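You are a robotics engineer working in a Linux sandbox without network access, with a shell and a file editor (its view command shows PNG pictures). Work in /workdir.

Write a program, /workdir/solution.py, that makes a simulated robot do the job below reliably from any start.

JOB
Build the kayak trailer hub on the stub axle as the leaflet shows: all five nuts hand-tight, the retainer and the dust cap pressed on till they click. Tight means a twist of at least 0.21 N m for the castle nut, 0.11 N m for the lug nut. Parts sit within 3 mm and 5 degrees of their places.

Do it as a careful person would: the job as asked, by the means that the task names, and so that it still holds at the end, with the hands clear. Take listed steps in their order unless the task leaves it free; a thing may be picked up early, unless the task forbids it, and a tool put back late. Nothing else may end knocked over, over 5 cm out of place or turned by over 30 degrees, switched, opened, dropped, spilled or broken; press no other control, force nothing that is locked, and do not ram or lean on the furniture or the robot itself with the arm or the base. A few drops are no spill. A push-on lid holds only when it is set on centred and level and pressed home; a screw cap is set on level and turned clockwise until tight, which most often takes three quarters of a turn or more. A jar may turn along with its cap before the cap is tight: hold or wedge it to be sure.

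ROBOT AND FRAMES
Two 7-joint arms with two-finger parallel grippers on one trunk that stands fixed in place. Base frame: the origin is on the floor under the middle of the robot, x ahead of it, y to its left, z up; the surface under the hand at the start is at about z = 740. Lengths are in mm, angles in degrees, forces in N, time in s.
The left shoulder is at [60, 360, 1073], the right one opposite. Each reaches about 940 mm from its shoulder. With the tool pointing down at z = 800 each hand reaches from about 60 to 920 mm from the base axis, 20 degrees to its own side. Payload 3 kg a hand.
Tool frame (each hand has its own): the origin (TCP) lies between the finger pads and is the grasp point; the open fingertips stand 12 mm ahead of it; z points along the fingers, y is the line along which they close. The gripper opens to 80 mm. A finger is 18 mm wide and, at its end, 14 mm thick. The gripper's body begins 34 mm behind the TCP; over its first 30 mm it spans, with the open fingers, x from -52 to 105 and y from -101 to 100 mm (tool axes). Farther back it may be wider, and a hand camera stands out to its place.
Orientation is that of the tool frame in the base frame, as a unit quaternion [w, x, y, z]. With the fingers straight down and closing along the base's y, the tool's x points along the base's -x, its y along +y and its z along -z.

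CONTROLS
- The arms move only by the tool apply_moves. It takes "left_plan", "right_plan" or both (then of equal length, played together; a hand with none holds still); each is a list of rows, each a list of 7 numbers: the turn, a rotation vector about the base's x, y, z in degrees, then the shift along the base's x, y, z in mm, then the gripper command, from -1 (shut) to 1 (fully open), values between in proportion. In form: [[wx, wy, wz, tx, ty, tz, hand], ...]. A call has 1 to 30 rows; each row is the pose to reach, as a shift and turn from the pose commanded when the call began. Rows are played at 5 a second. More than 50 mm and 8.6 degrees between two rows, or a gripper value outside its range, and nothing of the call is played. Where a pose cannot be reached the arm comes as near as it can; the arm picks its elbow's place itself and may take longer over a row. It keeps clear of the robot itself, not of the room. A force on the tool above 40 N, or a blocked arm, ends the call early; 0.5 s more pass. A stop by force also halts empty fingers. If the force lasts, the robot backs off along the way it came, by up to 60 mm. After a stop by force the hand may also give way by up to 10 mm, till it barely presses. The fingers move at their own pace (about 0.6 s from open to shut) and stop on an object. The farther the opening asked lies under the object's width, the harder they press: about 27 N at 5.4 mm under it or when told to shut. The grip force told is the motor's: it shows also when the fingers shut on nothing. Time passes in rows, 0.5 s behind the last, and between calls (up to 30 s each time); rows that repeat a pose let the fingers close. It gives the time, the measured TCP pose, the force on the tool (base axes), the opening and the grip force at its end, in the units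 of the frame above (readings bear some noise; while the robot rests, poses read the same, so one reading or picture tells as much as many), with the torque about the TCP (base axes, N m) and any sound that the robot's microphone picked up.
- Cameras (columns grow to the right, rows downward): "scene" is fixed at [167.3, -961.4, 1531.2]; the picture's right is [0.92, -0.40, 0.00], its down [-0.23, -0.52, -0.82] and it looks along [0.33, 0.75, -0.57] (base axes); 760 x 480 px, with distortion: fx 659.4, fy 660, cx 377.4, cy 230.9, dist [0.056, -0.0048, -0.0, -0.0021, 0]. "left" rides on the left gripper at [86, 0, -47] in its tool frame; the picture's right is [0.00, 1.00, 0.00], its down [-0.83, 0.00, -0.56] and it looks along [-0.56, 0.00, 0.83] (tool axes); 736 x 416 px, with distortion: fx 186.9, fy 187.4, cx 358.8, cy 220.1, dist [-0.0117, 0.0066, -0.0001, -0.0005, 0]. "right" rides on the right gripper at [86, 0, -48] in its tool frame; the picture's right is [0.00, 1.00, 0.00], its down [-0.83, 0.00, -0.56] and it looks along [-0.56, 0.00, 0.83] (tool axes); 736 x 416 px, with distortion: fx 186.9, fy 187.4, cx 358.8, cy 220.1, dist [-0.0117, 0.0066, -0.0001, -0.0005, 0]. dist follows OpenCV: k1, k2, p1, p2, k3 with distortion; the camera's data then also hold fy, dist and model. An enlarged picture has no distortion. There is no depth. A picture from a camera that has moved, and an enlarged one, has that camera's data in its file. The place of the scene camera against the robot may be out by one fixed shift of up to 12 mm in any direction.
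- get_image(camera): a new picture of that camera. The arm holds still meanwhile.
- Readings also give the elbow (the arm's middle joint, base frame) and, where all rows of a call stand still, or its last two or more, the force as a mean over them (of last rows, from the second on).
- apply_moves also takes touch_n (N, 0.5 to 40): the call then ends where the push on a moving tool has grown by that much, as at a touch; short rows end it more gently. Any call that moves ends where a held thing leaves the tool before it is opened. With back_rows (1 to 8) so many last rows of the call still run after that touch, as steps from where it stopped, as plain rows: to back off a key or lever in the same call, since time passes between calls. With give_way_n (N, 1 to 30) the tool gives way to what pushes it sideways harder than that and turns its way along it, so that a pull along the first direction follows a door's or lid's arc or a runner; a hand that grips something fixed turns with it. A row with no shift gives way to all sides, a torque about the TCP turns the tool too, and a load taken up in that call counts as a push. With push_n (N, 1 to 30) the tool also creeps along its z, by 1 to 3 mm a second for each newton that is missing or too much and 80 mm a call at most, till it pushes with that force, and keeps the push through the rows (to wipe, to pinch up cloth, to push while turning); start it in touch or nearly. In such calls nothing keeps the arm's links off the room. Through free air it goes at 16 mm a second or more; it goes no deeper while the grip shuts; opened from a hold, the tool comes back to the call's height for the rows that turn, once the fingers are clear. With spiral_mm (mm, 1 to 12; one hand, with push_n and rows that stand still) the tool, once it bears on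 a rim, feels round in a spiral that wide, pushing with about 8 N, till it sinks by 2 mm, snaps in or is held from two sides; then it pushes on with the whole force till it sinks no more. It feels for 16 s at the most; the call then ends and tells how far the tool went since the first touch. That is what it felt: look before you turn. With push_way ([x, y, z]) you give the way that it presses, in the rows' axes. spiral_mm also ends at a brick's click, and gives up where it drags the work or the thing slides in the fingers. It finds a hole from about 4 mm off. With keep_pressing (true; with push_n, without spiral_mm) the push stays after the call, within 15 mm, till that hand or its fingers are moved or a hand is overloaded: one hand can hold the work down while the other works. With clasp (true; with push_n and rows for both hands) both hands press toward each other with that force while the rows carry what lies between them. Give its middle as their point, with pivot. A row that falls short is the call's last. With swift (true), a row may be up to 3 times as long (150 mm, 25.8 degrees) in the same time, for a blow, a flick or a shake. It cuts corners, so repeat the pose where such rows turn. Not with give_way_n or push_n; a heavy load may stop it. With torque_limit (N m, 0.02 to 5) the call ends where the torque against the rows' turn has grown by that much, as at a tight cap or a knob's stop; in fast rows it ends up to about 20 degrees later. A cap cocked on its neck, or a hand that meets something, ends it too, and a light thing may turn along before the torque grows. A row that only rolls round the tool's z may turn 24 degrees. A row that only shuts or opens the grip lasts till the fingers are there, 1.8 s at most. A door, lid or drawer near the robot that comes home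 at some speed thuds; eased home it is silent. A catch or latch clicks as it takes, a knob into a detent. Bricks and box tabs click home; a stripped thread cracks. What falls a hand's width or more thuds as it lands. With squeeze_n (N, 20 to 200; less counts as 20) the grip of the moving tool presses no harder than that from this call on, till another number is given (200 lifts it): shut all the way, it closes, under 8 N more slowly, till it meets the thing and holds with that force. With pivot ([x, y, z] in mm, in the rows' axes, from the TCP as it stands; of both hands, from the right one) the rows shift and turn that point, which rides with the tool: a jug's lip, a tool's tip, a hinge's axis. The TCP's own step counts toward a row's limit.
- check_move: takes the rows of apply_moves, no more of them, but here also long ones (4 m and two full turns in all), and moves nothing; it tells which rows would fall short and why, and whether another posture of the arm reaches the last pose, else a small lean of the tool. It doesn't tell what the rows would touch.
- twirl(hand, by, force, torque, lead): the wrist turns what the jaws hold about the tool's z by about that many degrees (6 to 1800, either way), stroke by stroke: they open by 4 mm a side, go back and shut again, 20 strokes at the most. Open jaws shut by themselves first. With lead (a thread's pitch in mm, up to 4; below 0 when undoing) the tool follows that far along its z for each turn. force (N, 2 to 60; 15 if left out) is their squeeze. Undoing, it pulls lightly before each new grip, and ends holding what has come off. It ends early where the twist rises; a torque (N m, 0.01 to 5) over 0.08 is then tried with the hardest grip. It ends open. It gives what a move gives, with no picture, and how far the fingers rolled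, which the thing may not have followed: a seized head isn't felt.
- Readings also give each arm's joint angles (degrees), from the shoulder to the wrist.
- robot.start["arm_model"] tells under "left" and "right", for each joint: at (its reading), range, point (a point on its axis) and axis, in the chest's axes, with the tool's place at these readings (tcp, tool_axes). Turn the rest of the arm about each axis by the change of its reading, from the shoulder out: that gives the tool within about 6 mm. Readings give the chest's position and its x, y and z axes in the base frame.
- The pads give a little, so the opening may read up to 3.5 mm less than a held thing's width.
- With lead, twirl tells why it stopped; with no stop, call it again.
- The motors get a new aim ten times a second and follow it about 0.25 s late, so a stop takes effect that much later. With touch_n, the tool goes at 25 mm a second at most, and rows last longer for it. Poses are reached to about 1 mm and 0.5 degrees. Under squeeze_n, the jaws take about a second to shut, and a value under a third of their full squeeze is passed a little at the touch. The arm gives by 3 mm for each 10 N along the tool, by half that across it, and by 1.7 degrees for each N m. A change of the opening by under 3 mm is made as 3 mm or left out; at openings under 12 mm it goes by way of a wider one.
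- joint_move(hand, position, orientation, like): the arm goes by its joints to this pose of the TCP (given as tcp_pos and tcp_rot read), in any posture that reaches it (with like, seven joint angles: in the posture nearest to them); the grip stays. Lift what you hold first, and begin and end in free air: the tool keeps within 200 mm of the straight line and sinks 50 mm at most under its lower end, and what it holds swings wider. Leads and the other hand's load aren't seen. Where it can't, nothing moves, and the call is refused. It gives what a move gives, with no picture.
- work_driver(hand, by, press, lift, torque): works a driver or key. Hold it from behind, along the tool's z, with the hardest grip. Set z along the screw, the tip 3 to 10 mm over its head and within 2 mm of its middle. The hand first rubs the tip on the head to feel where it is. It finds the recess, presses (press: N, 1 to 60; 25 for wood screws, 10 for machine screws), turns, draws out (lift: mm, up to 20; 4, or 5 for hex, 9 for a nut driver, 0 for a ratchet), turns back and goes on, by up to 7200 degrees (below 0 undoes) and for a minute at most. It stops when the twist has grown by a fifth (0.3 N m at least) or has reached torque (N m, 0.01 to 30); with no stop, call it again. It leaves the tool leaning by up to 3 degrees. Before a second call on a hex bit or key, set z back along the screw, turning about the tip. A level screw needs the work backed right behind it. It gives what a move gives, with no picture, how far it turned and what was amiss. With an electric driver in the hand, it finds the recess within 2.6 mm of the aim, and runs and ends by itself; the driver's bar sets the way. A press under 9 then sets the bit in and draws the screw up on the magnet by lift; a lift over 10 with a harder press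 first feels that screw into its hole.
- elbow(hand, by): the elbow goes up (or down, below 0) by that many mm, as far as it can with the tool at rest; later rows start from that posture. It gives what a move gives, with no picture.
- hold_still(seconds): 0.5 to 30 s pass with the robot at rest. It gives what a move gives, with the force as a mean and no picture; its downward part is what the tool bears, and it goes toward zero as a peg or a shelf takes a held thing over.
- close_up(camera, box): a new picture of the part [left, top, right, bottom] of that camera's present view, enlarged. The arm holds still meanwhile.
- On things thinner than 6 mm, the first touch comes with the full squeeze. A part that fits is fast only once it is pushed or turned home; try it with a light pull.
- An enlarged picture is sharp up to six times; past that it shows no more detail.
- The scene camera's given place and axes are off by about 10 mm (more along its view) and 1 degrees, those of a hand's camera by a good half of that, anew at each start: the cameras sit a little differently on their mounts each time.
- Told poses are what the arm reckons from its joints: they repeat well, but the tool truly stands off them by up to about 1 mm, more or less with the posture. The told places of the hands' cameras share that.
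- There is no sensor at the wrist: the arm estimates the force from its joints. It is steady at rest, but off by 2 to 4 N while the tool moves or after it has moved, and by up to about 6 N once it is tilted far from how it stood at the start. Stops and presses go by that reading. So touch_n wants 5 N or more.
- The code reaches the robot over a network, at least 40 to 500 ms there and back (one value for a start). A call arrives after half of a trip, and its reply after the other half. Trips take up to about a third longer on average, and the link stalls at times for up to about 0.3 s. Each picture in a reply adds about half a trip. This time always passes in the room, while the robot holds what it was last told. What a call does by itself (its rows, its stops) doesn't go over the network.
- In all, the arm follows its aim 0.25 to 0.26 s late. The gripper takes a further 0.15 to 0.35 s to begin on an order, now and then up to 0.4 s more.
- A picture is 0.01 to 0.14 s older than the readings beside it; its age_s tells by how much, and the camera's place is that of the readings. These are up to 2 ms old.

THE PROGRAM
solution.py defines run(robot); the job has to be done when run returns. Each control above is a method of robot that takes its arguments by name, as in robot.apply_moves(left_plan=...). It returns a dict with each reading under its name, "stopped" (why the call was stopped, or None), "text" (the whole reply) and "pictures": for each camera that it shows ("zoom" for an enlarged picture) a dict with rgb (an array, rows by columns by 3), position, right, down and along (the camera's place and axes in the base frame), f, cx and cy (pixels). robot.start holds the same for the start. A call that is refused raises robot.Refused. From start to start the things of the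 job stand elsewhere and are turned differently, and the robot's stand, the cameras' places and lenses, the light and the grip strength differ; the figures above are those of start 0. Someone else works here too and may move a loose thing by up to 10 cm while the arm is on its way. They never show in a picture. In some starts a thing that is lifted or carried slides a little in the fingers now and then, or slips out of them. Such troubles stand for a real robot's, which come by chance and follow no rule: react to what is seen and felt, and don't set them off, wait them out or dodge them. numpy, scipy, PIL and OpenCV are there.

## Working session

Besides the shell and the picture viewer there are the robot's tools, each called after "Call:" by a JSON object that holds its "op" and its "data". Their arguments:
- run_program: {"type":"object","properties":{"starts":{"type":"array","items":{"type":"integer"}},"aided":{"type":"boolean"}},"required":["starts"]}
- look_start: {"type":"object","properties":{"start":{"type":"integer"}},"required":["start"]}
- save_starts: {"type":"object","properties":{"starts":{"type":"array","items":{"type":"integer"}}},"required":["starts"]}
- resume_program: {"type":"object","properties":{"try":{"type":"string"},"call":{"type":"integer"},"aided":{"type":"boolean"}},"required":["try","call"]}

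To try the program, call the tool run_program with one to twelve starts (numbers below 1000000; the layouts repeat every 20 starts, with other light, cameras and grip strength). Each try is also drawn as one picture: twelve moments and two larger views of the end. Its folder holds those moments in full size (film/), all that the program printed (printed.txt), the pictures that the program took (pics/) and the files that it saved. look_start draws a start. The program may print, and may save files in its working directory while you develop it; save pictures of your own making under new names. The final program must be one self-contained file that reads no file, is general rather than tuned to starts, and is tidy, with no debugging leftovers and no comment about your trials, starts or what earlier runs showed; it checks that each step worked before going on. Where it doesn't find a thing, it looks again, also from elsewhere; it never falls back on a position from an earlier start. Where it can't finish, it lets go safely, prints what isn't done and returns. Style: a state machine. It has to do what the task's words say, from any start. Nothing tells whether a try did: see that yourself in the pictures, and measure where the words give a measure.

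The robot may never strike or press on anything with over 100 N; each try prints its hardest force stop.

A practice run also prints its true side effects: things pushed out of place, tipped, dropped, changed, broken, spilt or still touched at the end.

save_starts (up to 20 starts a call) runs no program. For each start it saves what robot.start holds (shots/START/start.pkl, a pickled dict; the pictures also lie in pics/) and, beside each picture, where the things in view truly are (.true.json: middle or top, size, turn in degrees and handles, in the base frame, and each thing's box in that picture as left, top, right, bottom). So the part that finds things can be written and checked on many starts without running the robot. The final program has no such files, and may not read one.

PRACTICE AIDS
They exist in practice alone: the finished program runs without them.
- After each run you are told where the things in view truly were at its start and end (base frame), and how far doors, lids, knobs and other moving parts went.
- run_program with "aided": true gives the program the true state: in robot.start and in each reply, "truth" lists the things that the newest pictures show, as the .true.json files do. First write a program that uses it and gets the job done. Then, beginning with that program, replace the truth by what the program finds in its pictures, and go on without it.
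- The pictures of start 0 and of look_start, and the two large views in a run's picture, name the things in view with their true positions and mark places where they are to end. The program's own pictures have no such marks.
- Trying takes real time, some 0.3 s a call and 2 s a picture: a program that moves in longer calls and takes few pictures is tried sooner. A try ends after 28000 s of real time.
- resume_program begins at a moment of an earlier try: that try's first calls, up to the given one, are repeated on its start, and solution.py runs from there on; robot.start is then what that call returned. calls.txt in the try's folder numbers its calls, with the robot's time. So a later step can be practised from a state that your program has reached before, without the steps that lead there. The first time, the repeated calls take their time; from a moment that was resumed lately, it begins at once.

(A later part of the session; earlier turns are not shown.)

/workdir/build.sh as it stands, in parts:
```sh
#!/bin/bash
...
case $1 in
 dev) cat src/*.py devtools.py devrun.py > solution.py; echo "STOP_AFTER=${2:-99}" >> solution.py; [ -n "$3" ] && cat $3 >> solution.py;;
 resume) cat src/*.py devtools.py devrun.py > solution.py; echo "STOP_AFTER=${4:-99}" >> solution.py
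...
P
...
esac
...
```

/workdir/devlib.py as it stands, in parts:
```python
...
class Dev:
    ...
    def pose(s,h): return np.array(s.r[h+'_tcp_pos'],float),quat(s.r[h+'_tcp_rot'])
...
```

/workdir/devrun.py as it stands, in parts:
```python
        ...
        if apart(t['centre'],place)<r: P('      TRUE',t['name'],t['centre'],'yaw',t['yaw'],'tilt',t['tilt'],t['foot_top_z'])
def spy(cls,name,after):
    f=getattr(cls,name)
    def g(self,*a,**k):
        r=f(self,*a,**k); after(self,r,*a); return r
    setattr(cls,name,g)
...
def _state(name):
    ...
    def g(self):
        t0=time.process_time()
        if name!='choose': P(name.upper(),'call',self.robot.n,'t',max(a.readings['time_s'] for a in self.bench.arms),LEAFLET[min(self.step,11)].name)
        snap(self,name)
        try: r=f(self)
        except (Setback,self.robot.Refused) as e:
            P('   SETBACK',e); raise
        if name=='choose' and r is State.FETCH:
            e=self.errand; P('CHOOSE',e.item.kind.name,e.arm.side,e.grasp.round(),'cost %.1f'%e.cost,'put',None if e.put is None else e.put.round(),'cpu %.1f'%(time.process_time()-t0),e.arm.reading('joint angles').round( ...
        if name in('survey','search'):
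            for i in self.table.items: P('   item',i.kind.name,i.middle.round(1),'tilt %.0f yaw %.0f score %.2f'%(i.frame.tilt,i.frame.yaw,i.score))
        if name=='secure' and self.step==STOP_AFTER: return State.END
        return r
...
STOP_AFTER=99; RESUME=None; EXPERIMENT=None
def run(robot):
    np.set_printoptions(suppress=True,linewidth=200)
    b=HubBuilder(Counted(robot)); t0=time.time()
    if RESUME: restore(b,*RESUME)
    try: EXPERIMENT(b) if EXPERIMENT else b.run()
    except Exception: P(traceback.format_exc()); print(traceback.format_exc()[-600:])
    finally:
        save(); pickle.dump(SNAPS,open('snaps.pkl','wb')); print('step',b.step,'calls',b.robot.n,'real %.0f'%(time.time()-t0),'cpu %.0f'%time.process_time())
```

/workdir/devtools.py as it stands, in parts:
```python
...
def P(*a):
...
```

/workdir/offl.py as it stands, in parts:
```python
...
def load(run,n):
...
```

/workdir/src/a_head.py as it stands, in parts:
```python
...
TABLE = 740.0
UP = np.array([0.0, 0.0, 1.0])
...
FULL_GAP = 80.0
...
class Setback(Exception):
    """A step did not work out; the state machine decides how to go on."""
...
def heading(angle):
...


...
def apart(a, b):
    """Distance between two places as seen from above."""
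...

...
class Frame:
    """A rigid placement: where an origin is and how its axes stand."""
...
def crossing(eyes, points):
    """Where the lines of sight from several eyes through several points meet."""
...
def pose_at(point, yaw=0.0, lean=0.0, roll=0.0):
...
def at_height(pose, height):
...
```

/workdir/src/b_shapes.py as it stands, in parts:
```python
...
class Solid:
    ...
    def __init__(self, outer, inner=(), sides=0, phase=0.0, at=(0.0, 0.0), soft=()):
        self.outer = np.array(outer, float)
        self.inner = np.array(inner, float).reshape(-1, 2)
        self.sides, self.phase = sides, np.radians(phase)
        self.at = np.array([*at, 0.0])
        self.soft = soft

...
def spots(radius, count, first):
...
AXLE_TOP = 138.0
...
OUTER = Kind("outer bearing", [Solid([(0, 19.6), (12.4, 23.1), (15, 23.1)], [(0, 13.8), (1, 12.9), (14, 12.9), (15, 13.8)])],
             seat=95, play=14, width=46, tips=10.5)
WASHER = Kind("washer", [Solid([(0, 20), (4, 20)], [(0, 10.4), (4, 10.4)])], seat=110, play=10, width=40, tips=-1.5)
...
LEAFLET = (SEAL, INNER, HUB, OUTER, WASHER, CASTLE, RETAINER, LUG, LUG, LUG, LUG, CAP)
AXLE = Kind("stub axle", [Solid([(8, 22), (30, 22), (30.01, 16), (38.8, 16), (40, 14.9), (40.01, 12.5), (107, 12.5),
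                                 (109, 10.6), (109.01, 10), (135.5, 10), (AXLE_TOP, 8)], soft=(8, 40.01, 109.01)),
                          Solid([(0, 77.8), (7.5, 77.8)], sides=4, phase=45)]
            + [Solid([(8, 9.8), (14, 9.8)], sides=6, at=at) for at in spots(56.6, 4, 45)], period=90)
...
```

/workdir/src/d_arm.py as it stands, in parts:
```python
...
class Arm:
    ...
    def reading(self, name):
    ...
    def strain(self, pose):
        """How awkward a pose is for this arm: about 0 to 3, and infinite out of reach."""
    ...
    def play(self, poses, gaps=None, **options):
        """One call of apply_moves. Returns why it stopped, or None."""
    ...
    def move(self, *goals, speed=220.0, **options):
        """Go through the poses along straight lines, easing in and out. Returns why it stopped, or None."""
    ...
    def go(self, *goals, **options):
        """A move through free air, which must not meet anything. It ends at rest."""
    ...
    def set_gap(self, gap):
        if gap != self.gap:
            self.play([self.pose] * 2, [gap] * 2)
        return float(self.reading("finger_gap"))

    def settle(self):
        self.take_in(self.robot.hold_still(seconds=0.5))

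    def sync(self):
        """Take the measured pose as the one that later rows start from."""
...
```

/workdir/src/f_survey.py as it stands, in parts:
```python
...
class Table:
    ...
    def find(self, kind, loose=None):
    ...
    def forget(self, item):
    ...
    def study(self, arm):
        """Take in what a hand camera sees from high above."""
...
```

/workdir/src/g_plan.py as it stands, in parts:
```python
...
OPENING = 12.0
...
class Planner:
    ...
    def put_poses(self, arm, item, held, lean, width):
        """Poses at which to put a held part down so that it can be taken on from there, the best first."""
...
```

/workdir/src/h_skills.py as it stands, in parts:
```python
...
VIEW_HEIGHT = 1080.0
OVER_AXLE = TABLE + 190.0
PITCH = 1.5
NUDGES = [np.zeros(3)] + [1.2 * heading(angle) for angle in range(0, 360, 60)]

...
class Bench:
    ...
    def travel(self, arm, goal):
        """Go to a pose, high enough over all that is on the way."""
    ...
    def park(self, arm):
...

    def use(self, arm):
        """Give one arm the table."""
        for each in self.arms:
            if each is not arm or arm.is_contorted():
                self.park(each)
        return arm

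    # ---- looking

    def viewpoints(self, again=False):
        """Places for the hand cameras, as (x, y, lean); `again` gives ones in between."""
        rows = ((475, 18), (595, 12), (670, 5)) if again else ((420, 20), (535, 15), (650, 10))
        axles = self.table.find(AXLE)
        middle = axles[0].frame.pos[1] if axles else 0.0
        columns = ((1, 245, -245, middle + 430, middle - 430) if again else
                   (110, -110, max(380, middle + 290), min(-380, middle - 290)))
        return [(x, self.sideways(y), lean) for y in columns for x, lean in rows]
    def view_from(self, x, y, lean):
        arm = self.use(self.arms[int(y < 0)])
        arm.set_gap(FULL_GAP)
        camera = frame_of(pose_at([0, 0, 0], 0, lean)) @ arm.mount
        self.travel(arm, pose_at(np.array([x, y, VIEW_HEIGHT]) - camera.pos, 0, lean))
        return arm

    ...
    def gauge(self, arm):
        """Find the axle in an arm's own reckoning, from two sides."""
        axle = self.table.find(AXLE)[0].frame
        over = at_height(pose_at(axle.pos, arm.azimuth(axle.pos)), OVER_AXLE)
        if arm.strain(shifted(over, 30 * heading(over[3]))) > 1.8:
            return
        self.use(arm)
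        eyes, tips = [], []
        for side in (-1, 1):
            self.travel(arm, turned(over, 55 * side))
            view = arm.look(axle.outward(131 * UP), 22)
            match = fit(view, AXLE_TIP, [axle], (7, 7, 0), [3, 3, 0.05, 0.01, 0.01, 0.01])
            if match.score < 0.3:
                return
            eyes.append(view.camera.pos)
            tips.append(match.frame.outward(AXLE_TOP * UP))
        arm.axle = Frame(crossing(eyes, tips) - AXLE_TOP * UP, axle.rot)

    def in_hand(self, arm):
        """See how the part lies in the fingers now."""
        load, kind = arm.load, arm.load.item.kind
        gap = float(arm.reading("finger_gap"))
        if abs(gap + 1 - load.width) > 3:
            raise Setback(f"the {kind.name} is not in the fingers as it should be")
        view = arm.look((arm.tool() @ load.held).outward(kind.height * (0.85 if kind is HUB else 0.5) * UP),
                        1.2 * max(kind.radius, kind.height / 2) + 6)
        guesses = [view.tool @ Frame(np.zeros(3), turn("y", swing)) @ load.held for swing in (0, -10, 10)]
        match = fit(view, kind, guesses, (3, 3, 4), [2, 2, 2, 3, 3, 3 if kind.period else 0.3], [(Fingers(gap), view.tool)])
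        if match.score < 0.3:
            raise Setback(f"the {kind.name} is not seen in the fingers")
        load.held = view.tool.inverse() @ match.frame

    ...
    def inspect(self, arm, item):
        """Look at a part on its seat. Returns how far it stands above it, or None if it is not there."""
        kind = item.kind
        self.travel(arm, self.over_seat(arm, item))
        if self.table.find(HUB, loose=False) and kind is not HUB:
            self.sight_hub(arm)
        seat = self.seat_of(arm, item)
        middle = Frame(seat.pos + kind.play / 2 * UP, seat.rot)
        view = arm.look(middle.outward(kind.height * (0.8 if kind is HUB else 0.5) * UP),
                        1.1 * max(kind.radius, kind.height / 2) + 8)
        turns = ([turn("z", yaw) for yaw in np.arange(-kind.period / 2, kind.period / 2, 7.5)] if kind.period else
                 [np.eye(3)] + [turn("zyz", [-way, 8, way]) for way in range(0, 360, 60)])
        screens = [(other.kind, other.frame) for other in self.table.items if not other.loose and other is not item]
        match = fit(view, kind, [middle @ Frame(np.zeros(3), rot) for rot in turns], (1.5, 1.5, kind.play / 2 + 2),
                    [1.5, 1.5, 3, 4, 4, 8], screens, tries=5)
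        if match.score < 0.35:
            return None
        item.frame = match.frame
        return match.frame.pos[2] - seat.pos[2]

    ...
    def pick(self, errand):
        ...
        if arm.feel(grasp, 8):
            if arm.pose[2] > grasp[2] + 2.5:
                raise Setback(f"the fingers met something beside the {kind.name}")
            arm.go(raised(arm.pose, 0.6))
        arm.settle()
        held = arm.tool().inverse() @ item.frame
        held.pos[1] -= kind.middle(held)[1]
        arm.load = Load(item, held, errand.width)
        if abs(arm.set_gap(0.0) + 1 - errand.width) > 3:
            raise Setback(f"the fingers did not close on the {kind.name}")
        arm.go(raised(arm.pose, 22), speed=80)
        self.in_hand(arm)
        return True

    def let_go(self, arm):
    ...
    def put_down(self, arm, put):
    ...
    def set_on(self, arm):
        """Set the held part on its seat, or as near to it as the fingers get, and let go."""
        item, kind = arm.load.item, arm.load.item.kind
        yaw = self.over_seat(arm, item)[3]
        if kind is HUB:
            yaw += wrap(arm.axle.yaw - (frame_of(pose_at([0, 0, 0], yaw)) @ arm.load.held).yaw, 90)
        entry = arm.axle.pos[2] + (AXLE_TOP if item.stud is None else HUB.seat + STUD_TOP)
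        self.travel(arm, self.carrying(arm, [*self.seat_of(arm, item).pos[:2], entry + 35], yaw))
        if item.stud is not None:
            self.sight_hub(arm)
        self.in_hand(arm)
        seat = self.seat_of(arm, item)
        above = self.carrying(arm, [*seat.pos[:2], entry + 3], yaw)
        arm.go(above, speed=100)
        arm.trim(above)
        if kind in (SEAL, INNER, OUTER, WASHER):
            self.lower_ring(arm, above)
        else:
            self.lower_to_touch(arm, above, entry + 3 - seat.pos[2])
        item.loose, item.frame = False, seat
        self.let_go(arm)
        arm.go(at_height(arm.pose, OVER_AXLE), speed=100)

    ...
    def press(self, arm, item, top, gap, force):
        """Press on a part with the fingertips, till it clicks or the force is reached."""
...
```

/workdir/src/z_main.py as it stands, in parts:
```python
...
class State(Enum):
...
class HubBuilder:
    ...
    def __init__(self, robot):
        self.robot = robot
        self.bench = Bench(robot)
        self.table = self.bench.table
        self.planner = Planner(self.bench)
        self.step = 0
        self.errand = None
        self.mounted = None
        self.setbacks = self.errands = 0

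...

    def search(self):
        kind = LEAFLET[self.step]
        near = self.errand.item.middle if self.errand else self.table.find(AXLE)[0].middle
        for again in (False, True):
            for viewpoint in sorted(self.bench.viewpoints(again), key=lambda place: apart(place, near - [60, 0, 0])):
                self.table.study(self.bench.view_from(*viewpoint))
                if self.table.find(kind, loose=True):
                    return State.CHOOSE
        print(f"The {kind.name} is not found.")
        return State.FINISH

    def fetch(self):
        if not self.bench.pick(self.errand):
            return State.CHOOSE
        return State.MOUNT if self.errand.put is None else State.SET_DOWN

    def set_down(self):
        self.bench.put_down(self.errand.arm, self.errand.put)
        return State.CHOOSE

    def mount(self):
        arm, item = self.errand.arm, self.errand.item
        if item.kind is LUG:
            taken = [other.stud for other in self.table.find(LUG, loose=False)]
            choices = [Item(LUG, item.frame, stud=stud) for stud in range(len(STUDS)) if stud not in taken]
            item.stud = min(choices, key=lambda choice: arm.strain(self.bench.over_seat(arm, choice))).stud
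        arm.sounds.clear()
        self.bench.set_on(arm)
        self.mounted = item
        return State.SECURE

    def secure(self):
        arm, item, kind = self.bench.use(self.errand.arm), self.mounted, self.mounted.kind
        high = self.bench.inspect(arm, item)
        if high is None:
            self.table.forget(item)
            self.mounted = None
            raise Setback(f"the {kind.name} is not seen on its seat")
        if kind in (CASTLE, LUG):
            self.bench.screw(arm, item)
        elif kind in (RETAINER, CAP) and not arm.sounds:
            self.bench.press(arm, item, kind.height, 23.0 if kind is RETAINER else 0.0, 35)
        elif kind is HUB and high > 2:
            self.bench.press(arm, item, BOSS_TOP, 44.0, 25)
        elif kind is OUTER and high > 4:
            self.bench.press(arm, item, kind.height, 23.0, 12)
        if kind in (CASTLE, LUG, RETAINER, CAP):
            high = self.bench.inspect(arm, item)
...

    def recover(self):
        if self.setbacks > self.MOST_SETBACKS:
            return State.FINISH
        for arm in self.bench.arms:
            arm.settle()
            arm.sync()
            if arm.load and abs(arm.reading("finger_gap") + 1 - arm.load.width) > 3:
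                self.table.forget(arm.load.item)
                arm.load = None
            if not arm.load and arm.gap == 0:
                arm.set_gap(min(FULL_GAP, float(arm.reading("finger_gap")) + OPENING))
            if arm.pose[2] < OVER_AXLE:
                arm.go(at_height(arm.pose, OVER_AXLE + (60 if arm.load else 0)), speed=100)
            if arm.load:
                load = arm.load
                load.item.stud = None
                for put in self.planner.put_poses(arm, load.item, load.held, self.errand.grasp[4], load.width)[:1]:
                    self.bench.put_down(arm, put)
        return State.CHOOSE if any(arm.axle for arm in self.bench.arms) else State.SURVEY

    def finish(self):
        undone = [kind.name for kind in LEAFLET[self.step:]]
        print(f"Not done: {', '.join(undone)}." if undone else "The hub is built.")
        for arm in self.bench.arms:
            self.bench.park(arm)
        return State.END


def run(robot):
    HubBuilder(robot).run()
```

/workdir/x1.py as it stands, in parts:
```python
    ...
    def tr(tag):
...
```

View /tmp/m.png

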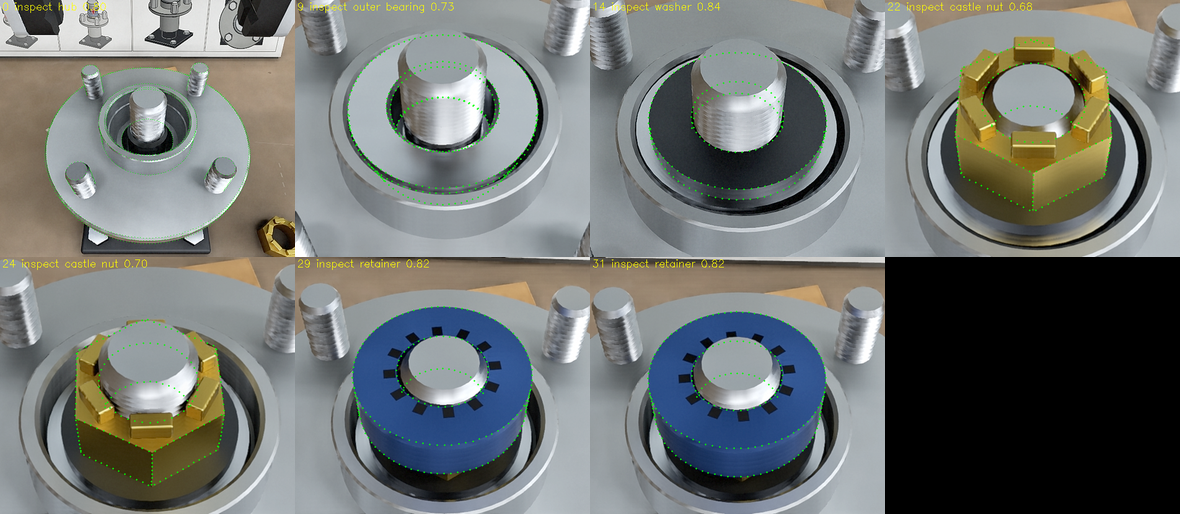

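```bash
cd /workdir && python3 - <<'E'
def sub(p,a,b):
    s=open(p).read(); assert s.count(a)==1,(p,a,s.count(a)); open(p,'w').write(s.replace(a,b))
H='src/h_skills.py'; M='src/z_main.py'
sub(H,'''        self.travel(arm, pose_at(np.array([x, y, VIEW_HEIGHT]) - camera.pos, 0, lean))
''','''        poses = [pose_at(np.array([x - back, y, VIEW_HEIGHT]) - camera.pos, 0, lean) for back in (0, 30, 60, 90)]
        self.travel(arm, next((pose for pose in poses if np.isfinite(arm.strain(pose))), poses[-1]))
''')
sub(H,'''        axle = self.table.find(AXLE)[0].frame
        over = at_height(pose_at(axle.pos''','''        item = self.table.find(AXLE)[0]
        axle = item.frame
        over = at_height(pose_at(axle.pos''')
sub(H,'''        arm.axle = Frame(crossing(eyes, tips) - AXLE_TOP * UP, axle.rot)
''','''        arm.axle = item.frame = Frame(crossing(eyes, tips) - AXLE_TOP * UP, axle.rot)
''')
sub(H,'''        if match.score < 0.35:
            return None''','''        if match.score < 0.4 or apart(match.frame.pos, seat.pos) > 2.0 + match.frame.tilt / 5:
            return None''')
sub(H,'''        item.loose, item.frame = False, seat
        self.let_go(arm)''','''        if not arm.holds():
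            raise Setback(f"the {kind.name} has left the fingers")
        item.loose, item.frame = False, seat
        self.let_go(arm)''')
sub(H,'''        gap = float(arm.reading("finger_gap"))
        if abs(gap + 1 - load.width) > 3:
''','''        gap = float(arm.reading("finger_gap"))
        if not arm.holds():
''')
sub(H,'''        if abs(arm.set_gap(0.0) + 1 - errand.width) > 3:
''','''        arm.set_gap(0.0)
        if not arm.holds():
''')
sub(H,'NUDGES = [np.zeros(3)] + [1.2 * heading(angle) for angle in range(0, 360, 60)]','NUDGES = [np.zeros(3)] + [Frame(np.array([*at, 0.0])).pos for at in spots(1.2, 6, 0) + spots(2.2, 6, 30)]'.replace('Frame(np.array([*at, 0.0])).pos','np.array([*at, 0.0])'))
sub('src/d_arm.py','''        if gap != self.gap:
            self.play([self.pose] * 2, [gap] * 2)
        return float(self.reading("finger_gap"))
''','''        if gap != self.gap:
            self.play([self.pose] * 2, [gap] * 2)

    def holds(self):
        """Whether the fingers stand as far apart as their load is wide."""
        return abs(self.reading("finger_gap") + 1 - self.load.width) < 3
''')
s=open(M).read()
i=s.index('    def search(self)'); j=s.index('    def fetch(self)')
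s=s[:i]+'''    def search(self):
        kind = LEAFLET[self.step]
        for again in (False, True):
            for viewpoint in self.viewpoints_near_errand(again):
                self.table.study(self.bench.view_from(*viewpoint))
                if self.table.find(kind, loose=True):
                    return State.CHOOSE
            if self.lost and self.bench.inspect(self.bench.use(self.errand.arm), self.lost) is not None:
                self.mounted, self.lost, self.lost.loose = self.lost, None, False
                self.table.items.append(self.mounted)
                return State.SECURE
        print(f"The {kind.name} is not found.")
        return State.FINISH

    def viewpoints_near_errand(self, again=False):
        near = self.errand.item.middle if self.errand else self.table.find(AXLE)[0].middle
        return sorted(self.bench.viewpoints(again), key=lambda place: apart(place, near - [60, 0, 0]))

'''+s[j:]
open(M,'w').write(s)
sub(M,'''        self.mounted = None
        self.setbacks =''','''        self.mounted = self.lost = None
        self.setbacks =''')
sub(M,'''        arm.sounds.clear()
        self.bench.set_on(arm)
        self.mounted = item
''','''        arm.sounds.clear()
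        self.lost = item
        self.bench.set_on(arm)
        self.mounted, self.lost = item, None
''')
sub(M,'''        elif kind is OUTER and high > 4:
            self.bench.press(arm, item, kind.height, 23.0, 12)
''','''        elif kind is OUTER and high > 8 or kind is WASHER and high > 4:
            self.bench.press(arm, item, kind.height, 23.0, 20)
''')
s=open(M).read()
i=s.index('    def recover(self)'); j=s.index('def run(robot)')
s=s[:i]+'''    def recover(self):
        if self.setbacks > self.MOST_SETBACKS:
            return State.FINISH
        for arm in self.bench.arms:
            self.bench.withdraw(arm)
            if arm.load:
                load, self.lost = arm.load, None
                load.item.stud = None
                for put in self.planner.put_poses(arm, load.item, load.held, self.errand.grasp[4], load.width)[:1]:
                    self.bench.put_down(arm, put)
                    return State.CHOOSE
                return State.FINISH
        if not any(arm.axle for arm in self.bench.arms):
            return State.SURVEY
        if not self.mounted:
            self.table.study(self.bench.view_from(*self.viewpoints_near_errand()[0]))
        return State.CHOOSE

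    def finish(self):
        undone = [kind.name for kind in LEAFLET[self.step:]]
        print(f"Not done: {', '.join(undone)}." if undone else "The hub is built.")
        for arm in self.bench.arms:
            if arm.load:
                arm.move(at_height(arm.pose, TABLE), speed=25, touch_n=12)
                self.bench.let_go(arm)
            self.bench.withdraw(arm)
        for arm in self.bench.arms:
            self.bench.park(arm)
        return State.END


'''+s[j:]
open(M,'w').write(s)
sub(H,'''    # ---- looking
''','''    def withdraw(self, arm):
        """After a setback: take stock of the grip and lift the hand clear."""
        arm.settle()
        arm.sync()
        if arm.load and not arm.holds():
            self.table.forget(arm.load.item)
            arm.load = None
        if not arm.load and arm.gap == 0:
            arm.set_gap(min(FULL_GAP, float(arm.reading("finger_gap")) + OPENING))
        arm.go(at_height(arm.pose, max(arm.pose[2], OVER_AXLE + (60 if arm.load else 0))), speed=100)

    # ---- looking
''')
sub('devrun.py',"   SETBACK',e); raise","   SETBACK',e); true_all(self); raise")
sub('devrun.py',"def spy(cls","""def true_all(b):
    if b.robot.truth is None: return
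    b.robot.get_image(camera='scene'); k=LEAFLET[min(b.step,11)].name.split()[-1]
    P('      TRUE',[(t['centre'],t['tilt']) for t in b.robot.truth if k in t['name']])
def spy(cls""")
E
./build.sh dev
```

```text
(no output)
```

Call:
{"op": "run_program", "data": {"starts": [0,1,2,3,4,5], "aided": true}}

```text
start 0: the program ran to its end; ended at 1679 s after 1137 calls; force stops 0; side effects: none; picture: runs/034_start0/film.png
truly, at the start (base frame, mm): grease seal middle [546.0, 26.0, 744.0], turned 7.0 degrees; taper bearing middle [715.0, 290.0, 748.0], turned 172.0 degrees; taper bearing middle [516.0, -139.0, 747.0], turned -81.0 degrees; alloy wheel hub middle [727.0, 133.0, 786.0], turned -176.0 degrees; spindle washer middle [788.0, -14.0, 760.0], turned -75.0 degrees; castle nut middle [607.0, -116.0, 749.0], turned 156.0 degrees; blue nut retainer middle [568.0, -327.0, 746.0], turned -53.0 degrees; lug nut middle [545.0, 162.0, 749.0], turned -27.0 degrees; lug nut middle [650.0, 409.0, 749.0], turned -144.0 degrees; lug nut middle [566.0, -250.0, 749.0], turned 76.0 degrees; lug nut middle [645.0, -245.0, 749.0], turned -25.0 degrees; dust cap middle [461.0, 14.0, 756.0], turned 127.0 degrees
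truly, at the end (base frame, mm): grease seal middle [650.0, 0.0, 776.0], turned 37.0 degrees; taper bearing middle [650.0, 0.0, 787.0], turned -144.0 degrees; taper bearing middle [650.0, 0.0, 843.0], turned -117.0 degrees; alloy wheel hub middle [650.0, 0.0, 817.0], turned -178.0 degrees; spindle washer middle [650.0, 0.0, 852.0], turned 169.0 degrees; castle nut middle [650.0, 0.0, 863.0], turned 72.0 degrees; blue nut retainer middle [650.0, 0.0, 868.0], turned -79.0 degrees; lug nut middle [685.0, 37.0, 857.0], turned 16.0 degrees; lug nut middle [613.0, 35.0, 857.0], turned 107.0 degrees; lug nut middle [616.0, -37.0, 857.0], turned -163.0 degrees; lug nut middle [687.0, -35.0, 857.0], turned -73.0 degrees; dust cap middle [650.0, 0.0, 868.0], turned 174.0 degrees
Setback: row 2 steps farther than a row can; nothing moved
The hub is built.
step 12 calls 1137 real 2191 cpu 36

start 1: the program ran to its end; ended at 2393 s after 1460 calls; force stops 0; side effects: none; picture: runs/034_start1/film.png
truly, at the start (base frame, mm): grease seal middle [517.0, 176.0, 744.0], turned 32.0 degrees; taper bearing middle [430.0, 101.0, 748.0], turned -106.0 degrees; taper bearing middle [469.0, -12.0, 747.0], turned -93.0 degrees; alloy wheel hub middle [655.0, 140.0, 786.0], turned 77.0 degrees; spindle washer middle [709.0, -76.0, 760.0], turned -104.0 degrees; castle nut middle [546.0, -261.0, 749.0], turned 75.0 degrees; blue nut retainer middle [630.0, -360.0, 746.0], turned -144.0 degrees; lug nut middle [474.0, 341.0, 749.0], turned 123.0 degrees; lug nut middle [704.0, 263.0, 749.0], turned -83.0 degrees; lug nut middle [455.0, -191.0, 749.0], turned 62.0 degrees; lug nut middle [513.0, -162.0, 749.0], turned 24.0 degrees; dust cap middle [732.0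, -247.0, 756.0], turned 42.0 degrees
truly, at the end (base frame, mm): grease seal middle [600.0, 50.0, 776.0], turned 48.0 degrees; taper bearing middle [600.0, 50.0, 787.0], turned -75.0 degrees; taper bearing middle [600.0, 50.0, 843.0], turned -142.0 degrees; alloy wheel hub middle [601.0, 50.0, 817.0], turned 178.0 degrees; spindle washer middle [600.0, 51.0, 852.0], turned -113.0 degrees; castle nut middle [600.0, 50.0, 863.0], turned 50.0 degrees; blue nut retainer middle [600.0, 50.0, 868.0], turned -144.0 degrees; lug nut middle [638.0, 84.0, 857.0], turned 12.0 degrees; lug nut middle [566.0, 87.0, 857.0], turned 102.0 degrees; lug nut middle [635.0, 13.0, 857.0], turned -17.0 degrees; lug nut middle [563.0, 16.0, 857.0], turned -107.0 degrees; dust cap middle [600.0, 50.0, 868.0], turned 24.0 degrees
Setback: the right arm did not get there: stopped in row 4 (right hand): the held thing left the tool; the commanded pose is now the measured one
Setback: the right arm did not get there: stopped in row 7 (right hand): the held thing left the tool; the commanded pose is now the measured one
The hub is built.
step 12 calls 1460 real 2774 cpu 46

start 2: the program ran to its end; ended at 2713 s after 1597 calls; force stops 0; side effects: none; picture: runs/034_start2/film.png
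truly, at the start (base frame, mm): grease seal middle [781.0, 153.0, 744.0], turned -68.0 degrees; taper bearing middle [458.0, 339.0, 748.0], turned 160.0 degrees; taper bearing middle [479.0, 2.0, 747.0], turned -56.0 degrees; alloy wheel hub middle [602.0, 434.0, 786.0], turned -31.0 degrees; spindle washer middle [783.0, 53.0, 760.0], turned -108.0 degrees; castle nut middle [586.0, -86.0, 749.0], turned -102.0 degrees; blue nut retainer middle [537.0, 143.0, 746.0], turned 85.0 degrees; lug nut middle [709.0, 221.0, 749.0], turned -152.0 degrees; lug nut middle [502.0, 195.0, 749.0], turned 164.0 degrees; lug nut middle [488.0, -237.0, 749.0], turned -2.0 degrees; lug nut middle [729.0, -109.0, 749.0], turned -167.0 degrees; dust cap middle [602.0, -222.0, 756.0], turned 76.0 degrees
truly, at the end (base frame, mm): grease seal middle [650.0, 100.0, 776.0], turned -25.0 degrees; taper bearing middle [650.0, 99.0, 787.0], turned 160.0 degrees; taper bearing middle [650.0, 100.0, 843.0], turned -11.0 degrees; alloy wheel hub middle [650.0, 100.0, 817.0], turned -1.0 degrees; spindle washer middle [649.0, 100.0, 852.0], turned -64.0 degrees; castle nut middle [650.0, 100.0, 863.0], turned 171.0 degrees; blue nut retainer middle [650.0, 100.0, 868.0], turned 102.0 degrees; lug nut middle [615.0, 137.0, 857.0], turned 103.0 degrees; lug nut middle [685.0, 63.0, 857.0], turned -77.0 degrees; lug nut middle [614.0, 65.0, 857.0], turned -107.0 degrees; lug nut middle [687.0, 135.0, 857.0], turned -168.0 degrees; dust cap middle [650.0, 100.0, 868.0], turned 60.0 degrees
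Setback: the inner bearing does not go onto the axle
Setback: the inner bearing does not go onto the axle
Setback: the inner bearing does not go onto the axle
Setback: the inner bearing does not go onto the axle
Setback: the inner bearing does not go onto the axle
Setback: the inner bearing does not go onto the axle
The hub is built.
step 12 calls 1597 real 3009 cpu 44

start 3: the program ran to its end; ended at 1858 s after 1476 calls; force stops 0; side effects: none; picture: runs/034_start3/film.png
truly, at the start (base frame, mm): grease seal middle [400.0, 268.0, 744.0], turned -98.0 degrees; taper bearing middle [620.0, 51.0, 748.0], turned -179.0 degrees; taper bearing middle [458.0, -236.0, 747.0], turned -75.0 degrees; alloy wheel hub middle [495.0, 137.0, 786.0], turned 92.0 degrees; spindle washer middle [643.0, -210.0, 760.0], turned -94.0 degrees; castle nut middle [393.0, 3.0, 749.0], turned 45.0 degrees; blue nut retainer middle [421.0, -369.0, 746.0], turned 72.0 degrees; lug nut middle [461.0, 369.0, 749.0], turned 99.0 degrees; lug nut middle [337.0, 76.0, 749.0], turned -157.0 degrees; lug nut middle [540.0, -172.0, 749.0], turned 172.0 degrees; lug nut middle [534.0, -276.0, 749.0], turned 57.0 degrees; dust cap middle [370.0, -119.0, 756.0], turned 2.0 degrees; leaflet middle [825.0, 51.0, 873.0], turned -97.0 degrees; washer stand middle [643.0, -210.0, 752.0], turned -94.0 degrees
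truly, at the end (base frame, mm): grease seal middle [500.0, -50.0, 776.0], turned -84.0 degrees; taper bearing middle [500.0, -50.0, 787.0], turned 69.0 degrees; taper bearing middle [500.0, -50.0, 843.0], turned -95.0 degrees; alloy wheel hub middle [500.0, -50.0, 817.0], turned 91.0 degrees; spindle washer middle [500.0, -50.0, 852.0], turned -160.0 degrees; castle nut middle [500.0, -50.0, 863.0], turned 3.0 degrees; blue nut retainer middle [500.0, -50.0, 868.0], turned 74.0 degrees; lug nut middle [589.0, 330.0, 750.0], turned 177.0 degrees; lug nut middle [337.0, 76.0, 749.0], turned -157.0 degrees; lug nut middle [465.0, -87.0, 857.0], turned -164.0 degrees; lug nut middle [535.0, -14.0, 857.0], turned -164.0 degrees; dust cap middle [370.0, -119.0, 756.0], turned 2.0 degrees; work gloves middle [866.0, 448.0, 753.0], turned -82.0 degrees
Not done: lug nut, lug nut, dust cap.
step 9 calls 1476 real 1885 cpu 55

start 4: the program ran to its end; ended at 562 s after 466 calls; force stops 0; side effects: none; picture: runs/034_start4/film.png
truly, at the start (base frame, mm): grease seal middle [492.0, -15.0, 744.0], turned -160.0 degrees; taper bearing middle [360.0, 328.0, 748.0], turned 41.0 degrees; taper bearing middle [385.0, -40.0, 747.0], turned -65.0 degrees; alloy wheel hub middle [493.0, 259.0, 786.0], turned -93.0 degrees; spindle washer middle [642.0, -62.0, 760.0], turned -101.0 degrees; castle nut middle [348.0, 152.0, 749.0], turned 94.0 degrees; blue nut retainer middle [385.0, 52.0, 746.0], turned 7.0 degrees; lug nut middle [563.0, 402.0, 749.0], turned -109.0 degrees; lug nut middle [329.0, 226.0, 749.0], turned 23.0 degrees; lug nut middle [514.0, -161.0, 749.0], turned 150.0 degrees; lug nut middle [354.0, -174.0, 749.0], turned 159.0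 degrees; dust cap middle [661.0, 171.0, 756.0], turned 17.0 degrees; washer stand middle [642.0, -62.0, 752.0], turned -101.0 degrees
truly, at the end (base frame, mm): grease seal middle [500.0, 100.0, 776.0], turned -115.0 degrees; taper bearing middle [500.0, 100.0, 788.0], turned 40.0 degrees; taper bearing middle [500.0, 100.0, 852.0], turned -22.0 degrees; alloy wheel hub middle [500.0, 100.0, 817.0], turned -92.0 degrees; spindle washer middle [642.0, -62.0, 760.0], turned -101.0 degrees; castle nut middle [348.0, 152.0, 749.0], turned 94.0 degrees; blue nut retainer middle [385.0, 52.0, 746.0], turned 7.0 degrees; lug nut middle [563.0, 402.0, 749.0], turned -109.0 degrees; lug nut middle [329.0, 226.0, 749.0], turned 23.0 degrees; lug nut middle [514.0, -161.0, 749.0], turned 150.0 degrees; lug nut middle [354.0, -174.0, 749.0], turned 159.0 degrees; dust cap middle [661.0, 171.0, 756.0], turned 17.0 degrees; wheel chock middle [900.0, -420.0, 790.0], turned -96.0 degrees; work gloves middle [866.0, 598.0, 753.0], turned -82.0 degrees
Setback: the outer bearing is not seen on its seat
The outer bearing is not found.
Not done: outer bearing, washer, castle nut, retainer, lug nut, lug nut, lug nut, lug nut, dust cap.
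step 3 calls 466 real 400 cpu 25

start 5: the program ran to its end; ended at 1810 s after 1137 calls; force stops 0; side effects: none; picture: runs/034_start5/film.png
truly, at the start (base frame, mm): grease seal middle [448.0, 0.0, 744.0], turned 110.0 degrees; taper bearing middle [573.0, 313.0, 748.0], turned -142.0 degrees; taper bearing middle [601.0, -142.0, 747.0], turned -114.0 degrees; alloy wheel hub middle [650.0, 172.0, 786.0], turned -135.0 degrees; spindle washer middle [715.0, -156.0, 760.0], turned -95.0 degrees; castle nut middle [744.0, -10.0, 749.0], turned -161.0 degrees; blue nut retainer middle [504.0, -272.0, 746.0], turned -34.0 degrees; lug nut middle [515.0, 99.0, 749.0], turned -53.0 degrees; lug nut middle [783.0, 357.0, 749.0], turned -141.0 degrees; lug nut middle [579.0, -336.0, 749.0], turned -166.0 degrees; lug nut middle [429.0, -66.0, 749.0], turned -158.0 degrees; dust cap middle [501.0, -153.0, 756.0], turned 56.0 degrees
truly, at the end (base frame, mm): grease seal middle [600.0, 0.0, 776.0], turned 64.0 degrees; taper bearing middle [600.0, 0.0, 787.0], turned -133.0 degrees; taper bearing middle [600.0, 0.0, 843.0], turned -101.0 degrees; alloy wheel hub middle [600.0, 0.0, 817.0], turned -91.0 degrees; spindle washer middle [599.0, 0.0, 852.0], turned -109.0 degrees; castle nut middle [600.0, 0.0, 863.0], turned -179.0 degrees; blue nut retainer middle [600.0, 0.0, 868.0], turned -49.0 degrees; lug nut middle [635.0, -37.0, 866.0], turned 104.0 degrees; lug nut middle [565.0, 37.0, 857.0], turned 164.0 degrees; lug nut middle [564.0, -35.0, 857.0], turned -107.0 degrees; lug nut middle [637.0, 35.0, 857.0], turned -166.0 degrees; dust cap middle [501.0, -153.0, 756.0], turned 56.0 degrees
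Setback: the outer bearing is no longer where it was
Setback: the lug nut is not seen on its seat
The lug nut is not found.
Not done: lug nut, dust cap.
step 10 calls 1137 real 2365 cpu 42
```

```bash
cd /workdir
cat > tr.sh <<'E'
#!/bin/bash
# tr.sh RUN PATTERN BEFORE AFTER
grep -v "^   step t\|^   item" /workdir/runs/$1/trace.txt | sed 's/stopped in row [0-9]* ([a-z]* hand): //; s/the force on the tool changed.*/TOUCH/; s/the torque grew.*/TORQUE/' | grep -B${3:-10} -A${4:-3} -m${5:-1} "$2" | cut -c1-175
E
chmod +x tr.sh; ./tr.sh 034_start4 SETBACK 16 3; echo; ./tr.sh 034_start5 "SETBACK the lug" 14 3; echo; ./tr.sh 034_start0 SETBACK 10 3; ./tr.sh 034_start5 SETBACK 4 4
```

```text
   fit 55 in_hand outer bearing [383.94 -40.62 761.87] tilt 0.2 yaw 0.0 score 0.68
   held [ 0.45  0.04 23.13] [-0.1 -0. ] gap 45.6
MOUNT call 274 t 331.0 outer bearing
   fit 56 in_hand outer bearing [500.56 100.02 912.92] tilt 0.2 yaw 42.8 score 0.66
   held [ 0.22  0.02 23.28] [ 0.  -0.1] gap 45.6
   trim [ 0.07  0.09  0.09  0.02 -0.16  0.16] [ 14.  32.  35. 106. -23.  49. -27.]
   trim [-0.13  0.09 -0.13  0.02 -0.   -0.16] [ 16.  35.  33. 107. -26.  46. -25.]
   let go t 348.8 p [499.8, 99.8, 870.1] yaw 88.1 F [-0.7, 1.6, -0.5] T [-0.3, 0.02, -0.12] gap 56.6  
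SECURE call 290 t 351.5 outer bearing
   fit 57 sight_hub hub [499.75  99.84 770.16] tilt 0.1 yaw -1.8 score 0.63
   fit 58 inspect outer bearing [498.95  96.58 848.53] tilt 1.7 yaw -9.8 score 0.56
   inspect outer bearing high None off [0. 0.]
      TRUE grease seal [500.0, 100.0, 776.0] yaw -115.0 tilt 0 [772.0, 780.0]
      TRUE taper bearing [500.0, 100.0, 788.0] yaw 40.0 tilt 0 [780.0, 795.0]
      TRUE taper bearing [500.0, 100.0, 852.0] yaw -22.0 tilt 180 [845.0, 860.0]
      TRUE alloy wheel hub [500.0, 100.0, 817.0] yaw -92.0 tilt 0 [771.0, 864.0]
   SETBACK the outer bearing is not seen on its seat
      TRUE [([500.0, 100.0, 788.0], 0), ([500.0, 100.0, 852.0], 180)]
RECOVER call 295 t 353.9 outer bearing
SEARCH call 309 t 373.7 outer bearing

   fit 124 in_hand lug nut [589.11 211.66 762.14] tilt 0.2 yaw -15.7 score 0.45
   held [ 0.14  0.17 21.26] [-0.2 -0.1] gap 18.6
MOUNT call 963 t 1575.9 lug nut
   fit 125 sight_hub hub [600.78  -0.03 770.74] tilt 0.1 yaw -1.6 score 0.66
   fit 126 in_hand lug nut [635.39 -36.8  898.97] tilt 0.1 yaw -76.6 score 0.73
   held [-0.    0.1  21.33] [-0.1 -0.2] gap 18.6
   trim [ 0.5  -0.26 -0.46  0.08 -0.04 -0.11] [ 57.  42. -28.  90.  23.  54. -24.]
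   play t 1593.5 p [635.4, -36.8, 872.6] yaw -45.8 F [0.8, 1.0, 0.9] T [-0.04, -0.08, 0.1] gap 18.6  TOUCH
   let go t 1595.0 p [635.4, -36.9, 872.6] yaw -45.8 F [-0.1, 0.8, 1.1] T [-0.02, -0.1, 0.1] gap 28.6  
SECURE call 979 t 1597.8 lug nut
   fit 127 sight_hub hub [600.69   0.   770.95] tilt 0.1 yaw 2.7 score 0.64
   fit 128 inspect lug nut [635.18 -36.46 852.13] tilt 0.1 yaw -15.9 score 0.71
   inspect lug nut high None off [-2.64 -2.69]
      TRUE lug nut [635.0, -37.0, 866.0] yaw 104.0 tilt 0 [851.0, 881.0]
   SETBACK the lug nut is not seen on its seat
      TRUE [([600.0, 0.0, 863.0], 0), ([600.0, 0.0, 868.0], 0), ([635.0, -37.0, 866.0], 0), ([565.0, 37.0, 857.0], 0), ([564.0, -35.0, 857.0], 0), ([637.0, 35.0, 857.0], 0)]
RECOVER call 984 t 1600.3 lug nut
   untwist left [ -9.5  -4.5  -3.6 122.5  -0.8  61.9 -12.8]

   play t 910.1 p [688.5, -34.1, 872.7] yaw 137.8 F [1.1, -0.3, 0.2] T [-0.02, 0.31, 0.07] gap 18.6  TOUCH
   let go t 911.5 p [687.4, -33.9, 872.7] yaw 137.8 F [-0.4, 0.7, -0.3] T [-0.06, 0.16, 0.02] gap 28.9  
SECURE call 689 t 913.9 lug nut
   untwist right [-15.   -4.7   1.6 122.7   0.4  61.8 -13.4]
   fit 97 sight_hub hub [650.04  -0.06 770.46] tilt 0.1 yaw 2.7 score 0.70
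   fit 98 inspect lug nut [688.32 -34.51 851.56] tilt 0.2 yaw -12.1 score 0.76
   inspect lug nut high 9.14 off [0.79 0.01]
      TRUE lug nut [688.0, -34.0, 866.0] yaw -72.0 tilt 0 [851.0, 881.0]
   trim [ 0.26  0.02  0.64  0.27 -0.08 -0.21] [   9.   43.   23.   88.  -19.   52. -100.]
   play t 1085.2 p [687.0, -34.7, 867.3] yaw 135.3 F [0.5, 0.1, 1.1] T [-0.28, 0.14, 0.28] gap 18.6  TORQUE
   SETBACK row 2 steps farther than a row can; nothing moved
      TRUE [([650.0, 0.0, 863.0], 0), ([650.0, 0.0, 868.0], 0), ([545.0, 162.0, 749.0], 90), ([650.0, 409.0, 749.0], 90), ([616.0, -37.0, 857.0], 0), ([687.0, -35.0, 857.0], 0
RECOVER call 763 t 1085.2 lug nut
SECURE call 770 t 1093.0 lug nut
      TRUE alloy wheel hub [600.0, -1.0, 819.0] yaw -90.0 tilt 1 [771.0, 867.0]
CHOOSE outer bearing right [ 600. -142.  762.   90.    0.    0.] cost 0.3 put None cpu 0.1 [-19.  -4.   6. 122.   0.  62. -13.]
FETCH call 269 t 360.9 outer bearing
   fit 57 pick outer bearing [ 608.25 -151.28  739.87] tilt 0.0 yaw 0.0 score 0.09
   SETBACK the outer bearing is no longer where it was
      TRUE [([600.0, 0.0, 789.0], 1), ([581.0, -206.0, 747.0], 180)]
RECOVER call 274 t 368.3 outer bearing
CHOOSE outer bearing right [ 582. -206.  762.  -15.    0.    0.] cost 0.1 put None cpu 0.0 [11. 20. 14. 98.  1. 76. 25.]
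FETCH call 286 t 384.0 outer bearing
```

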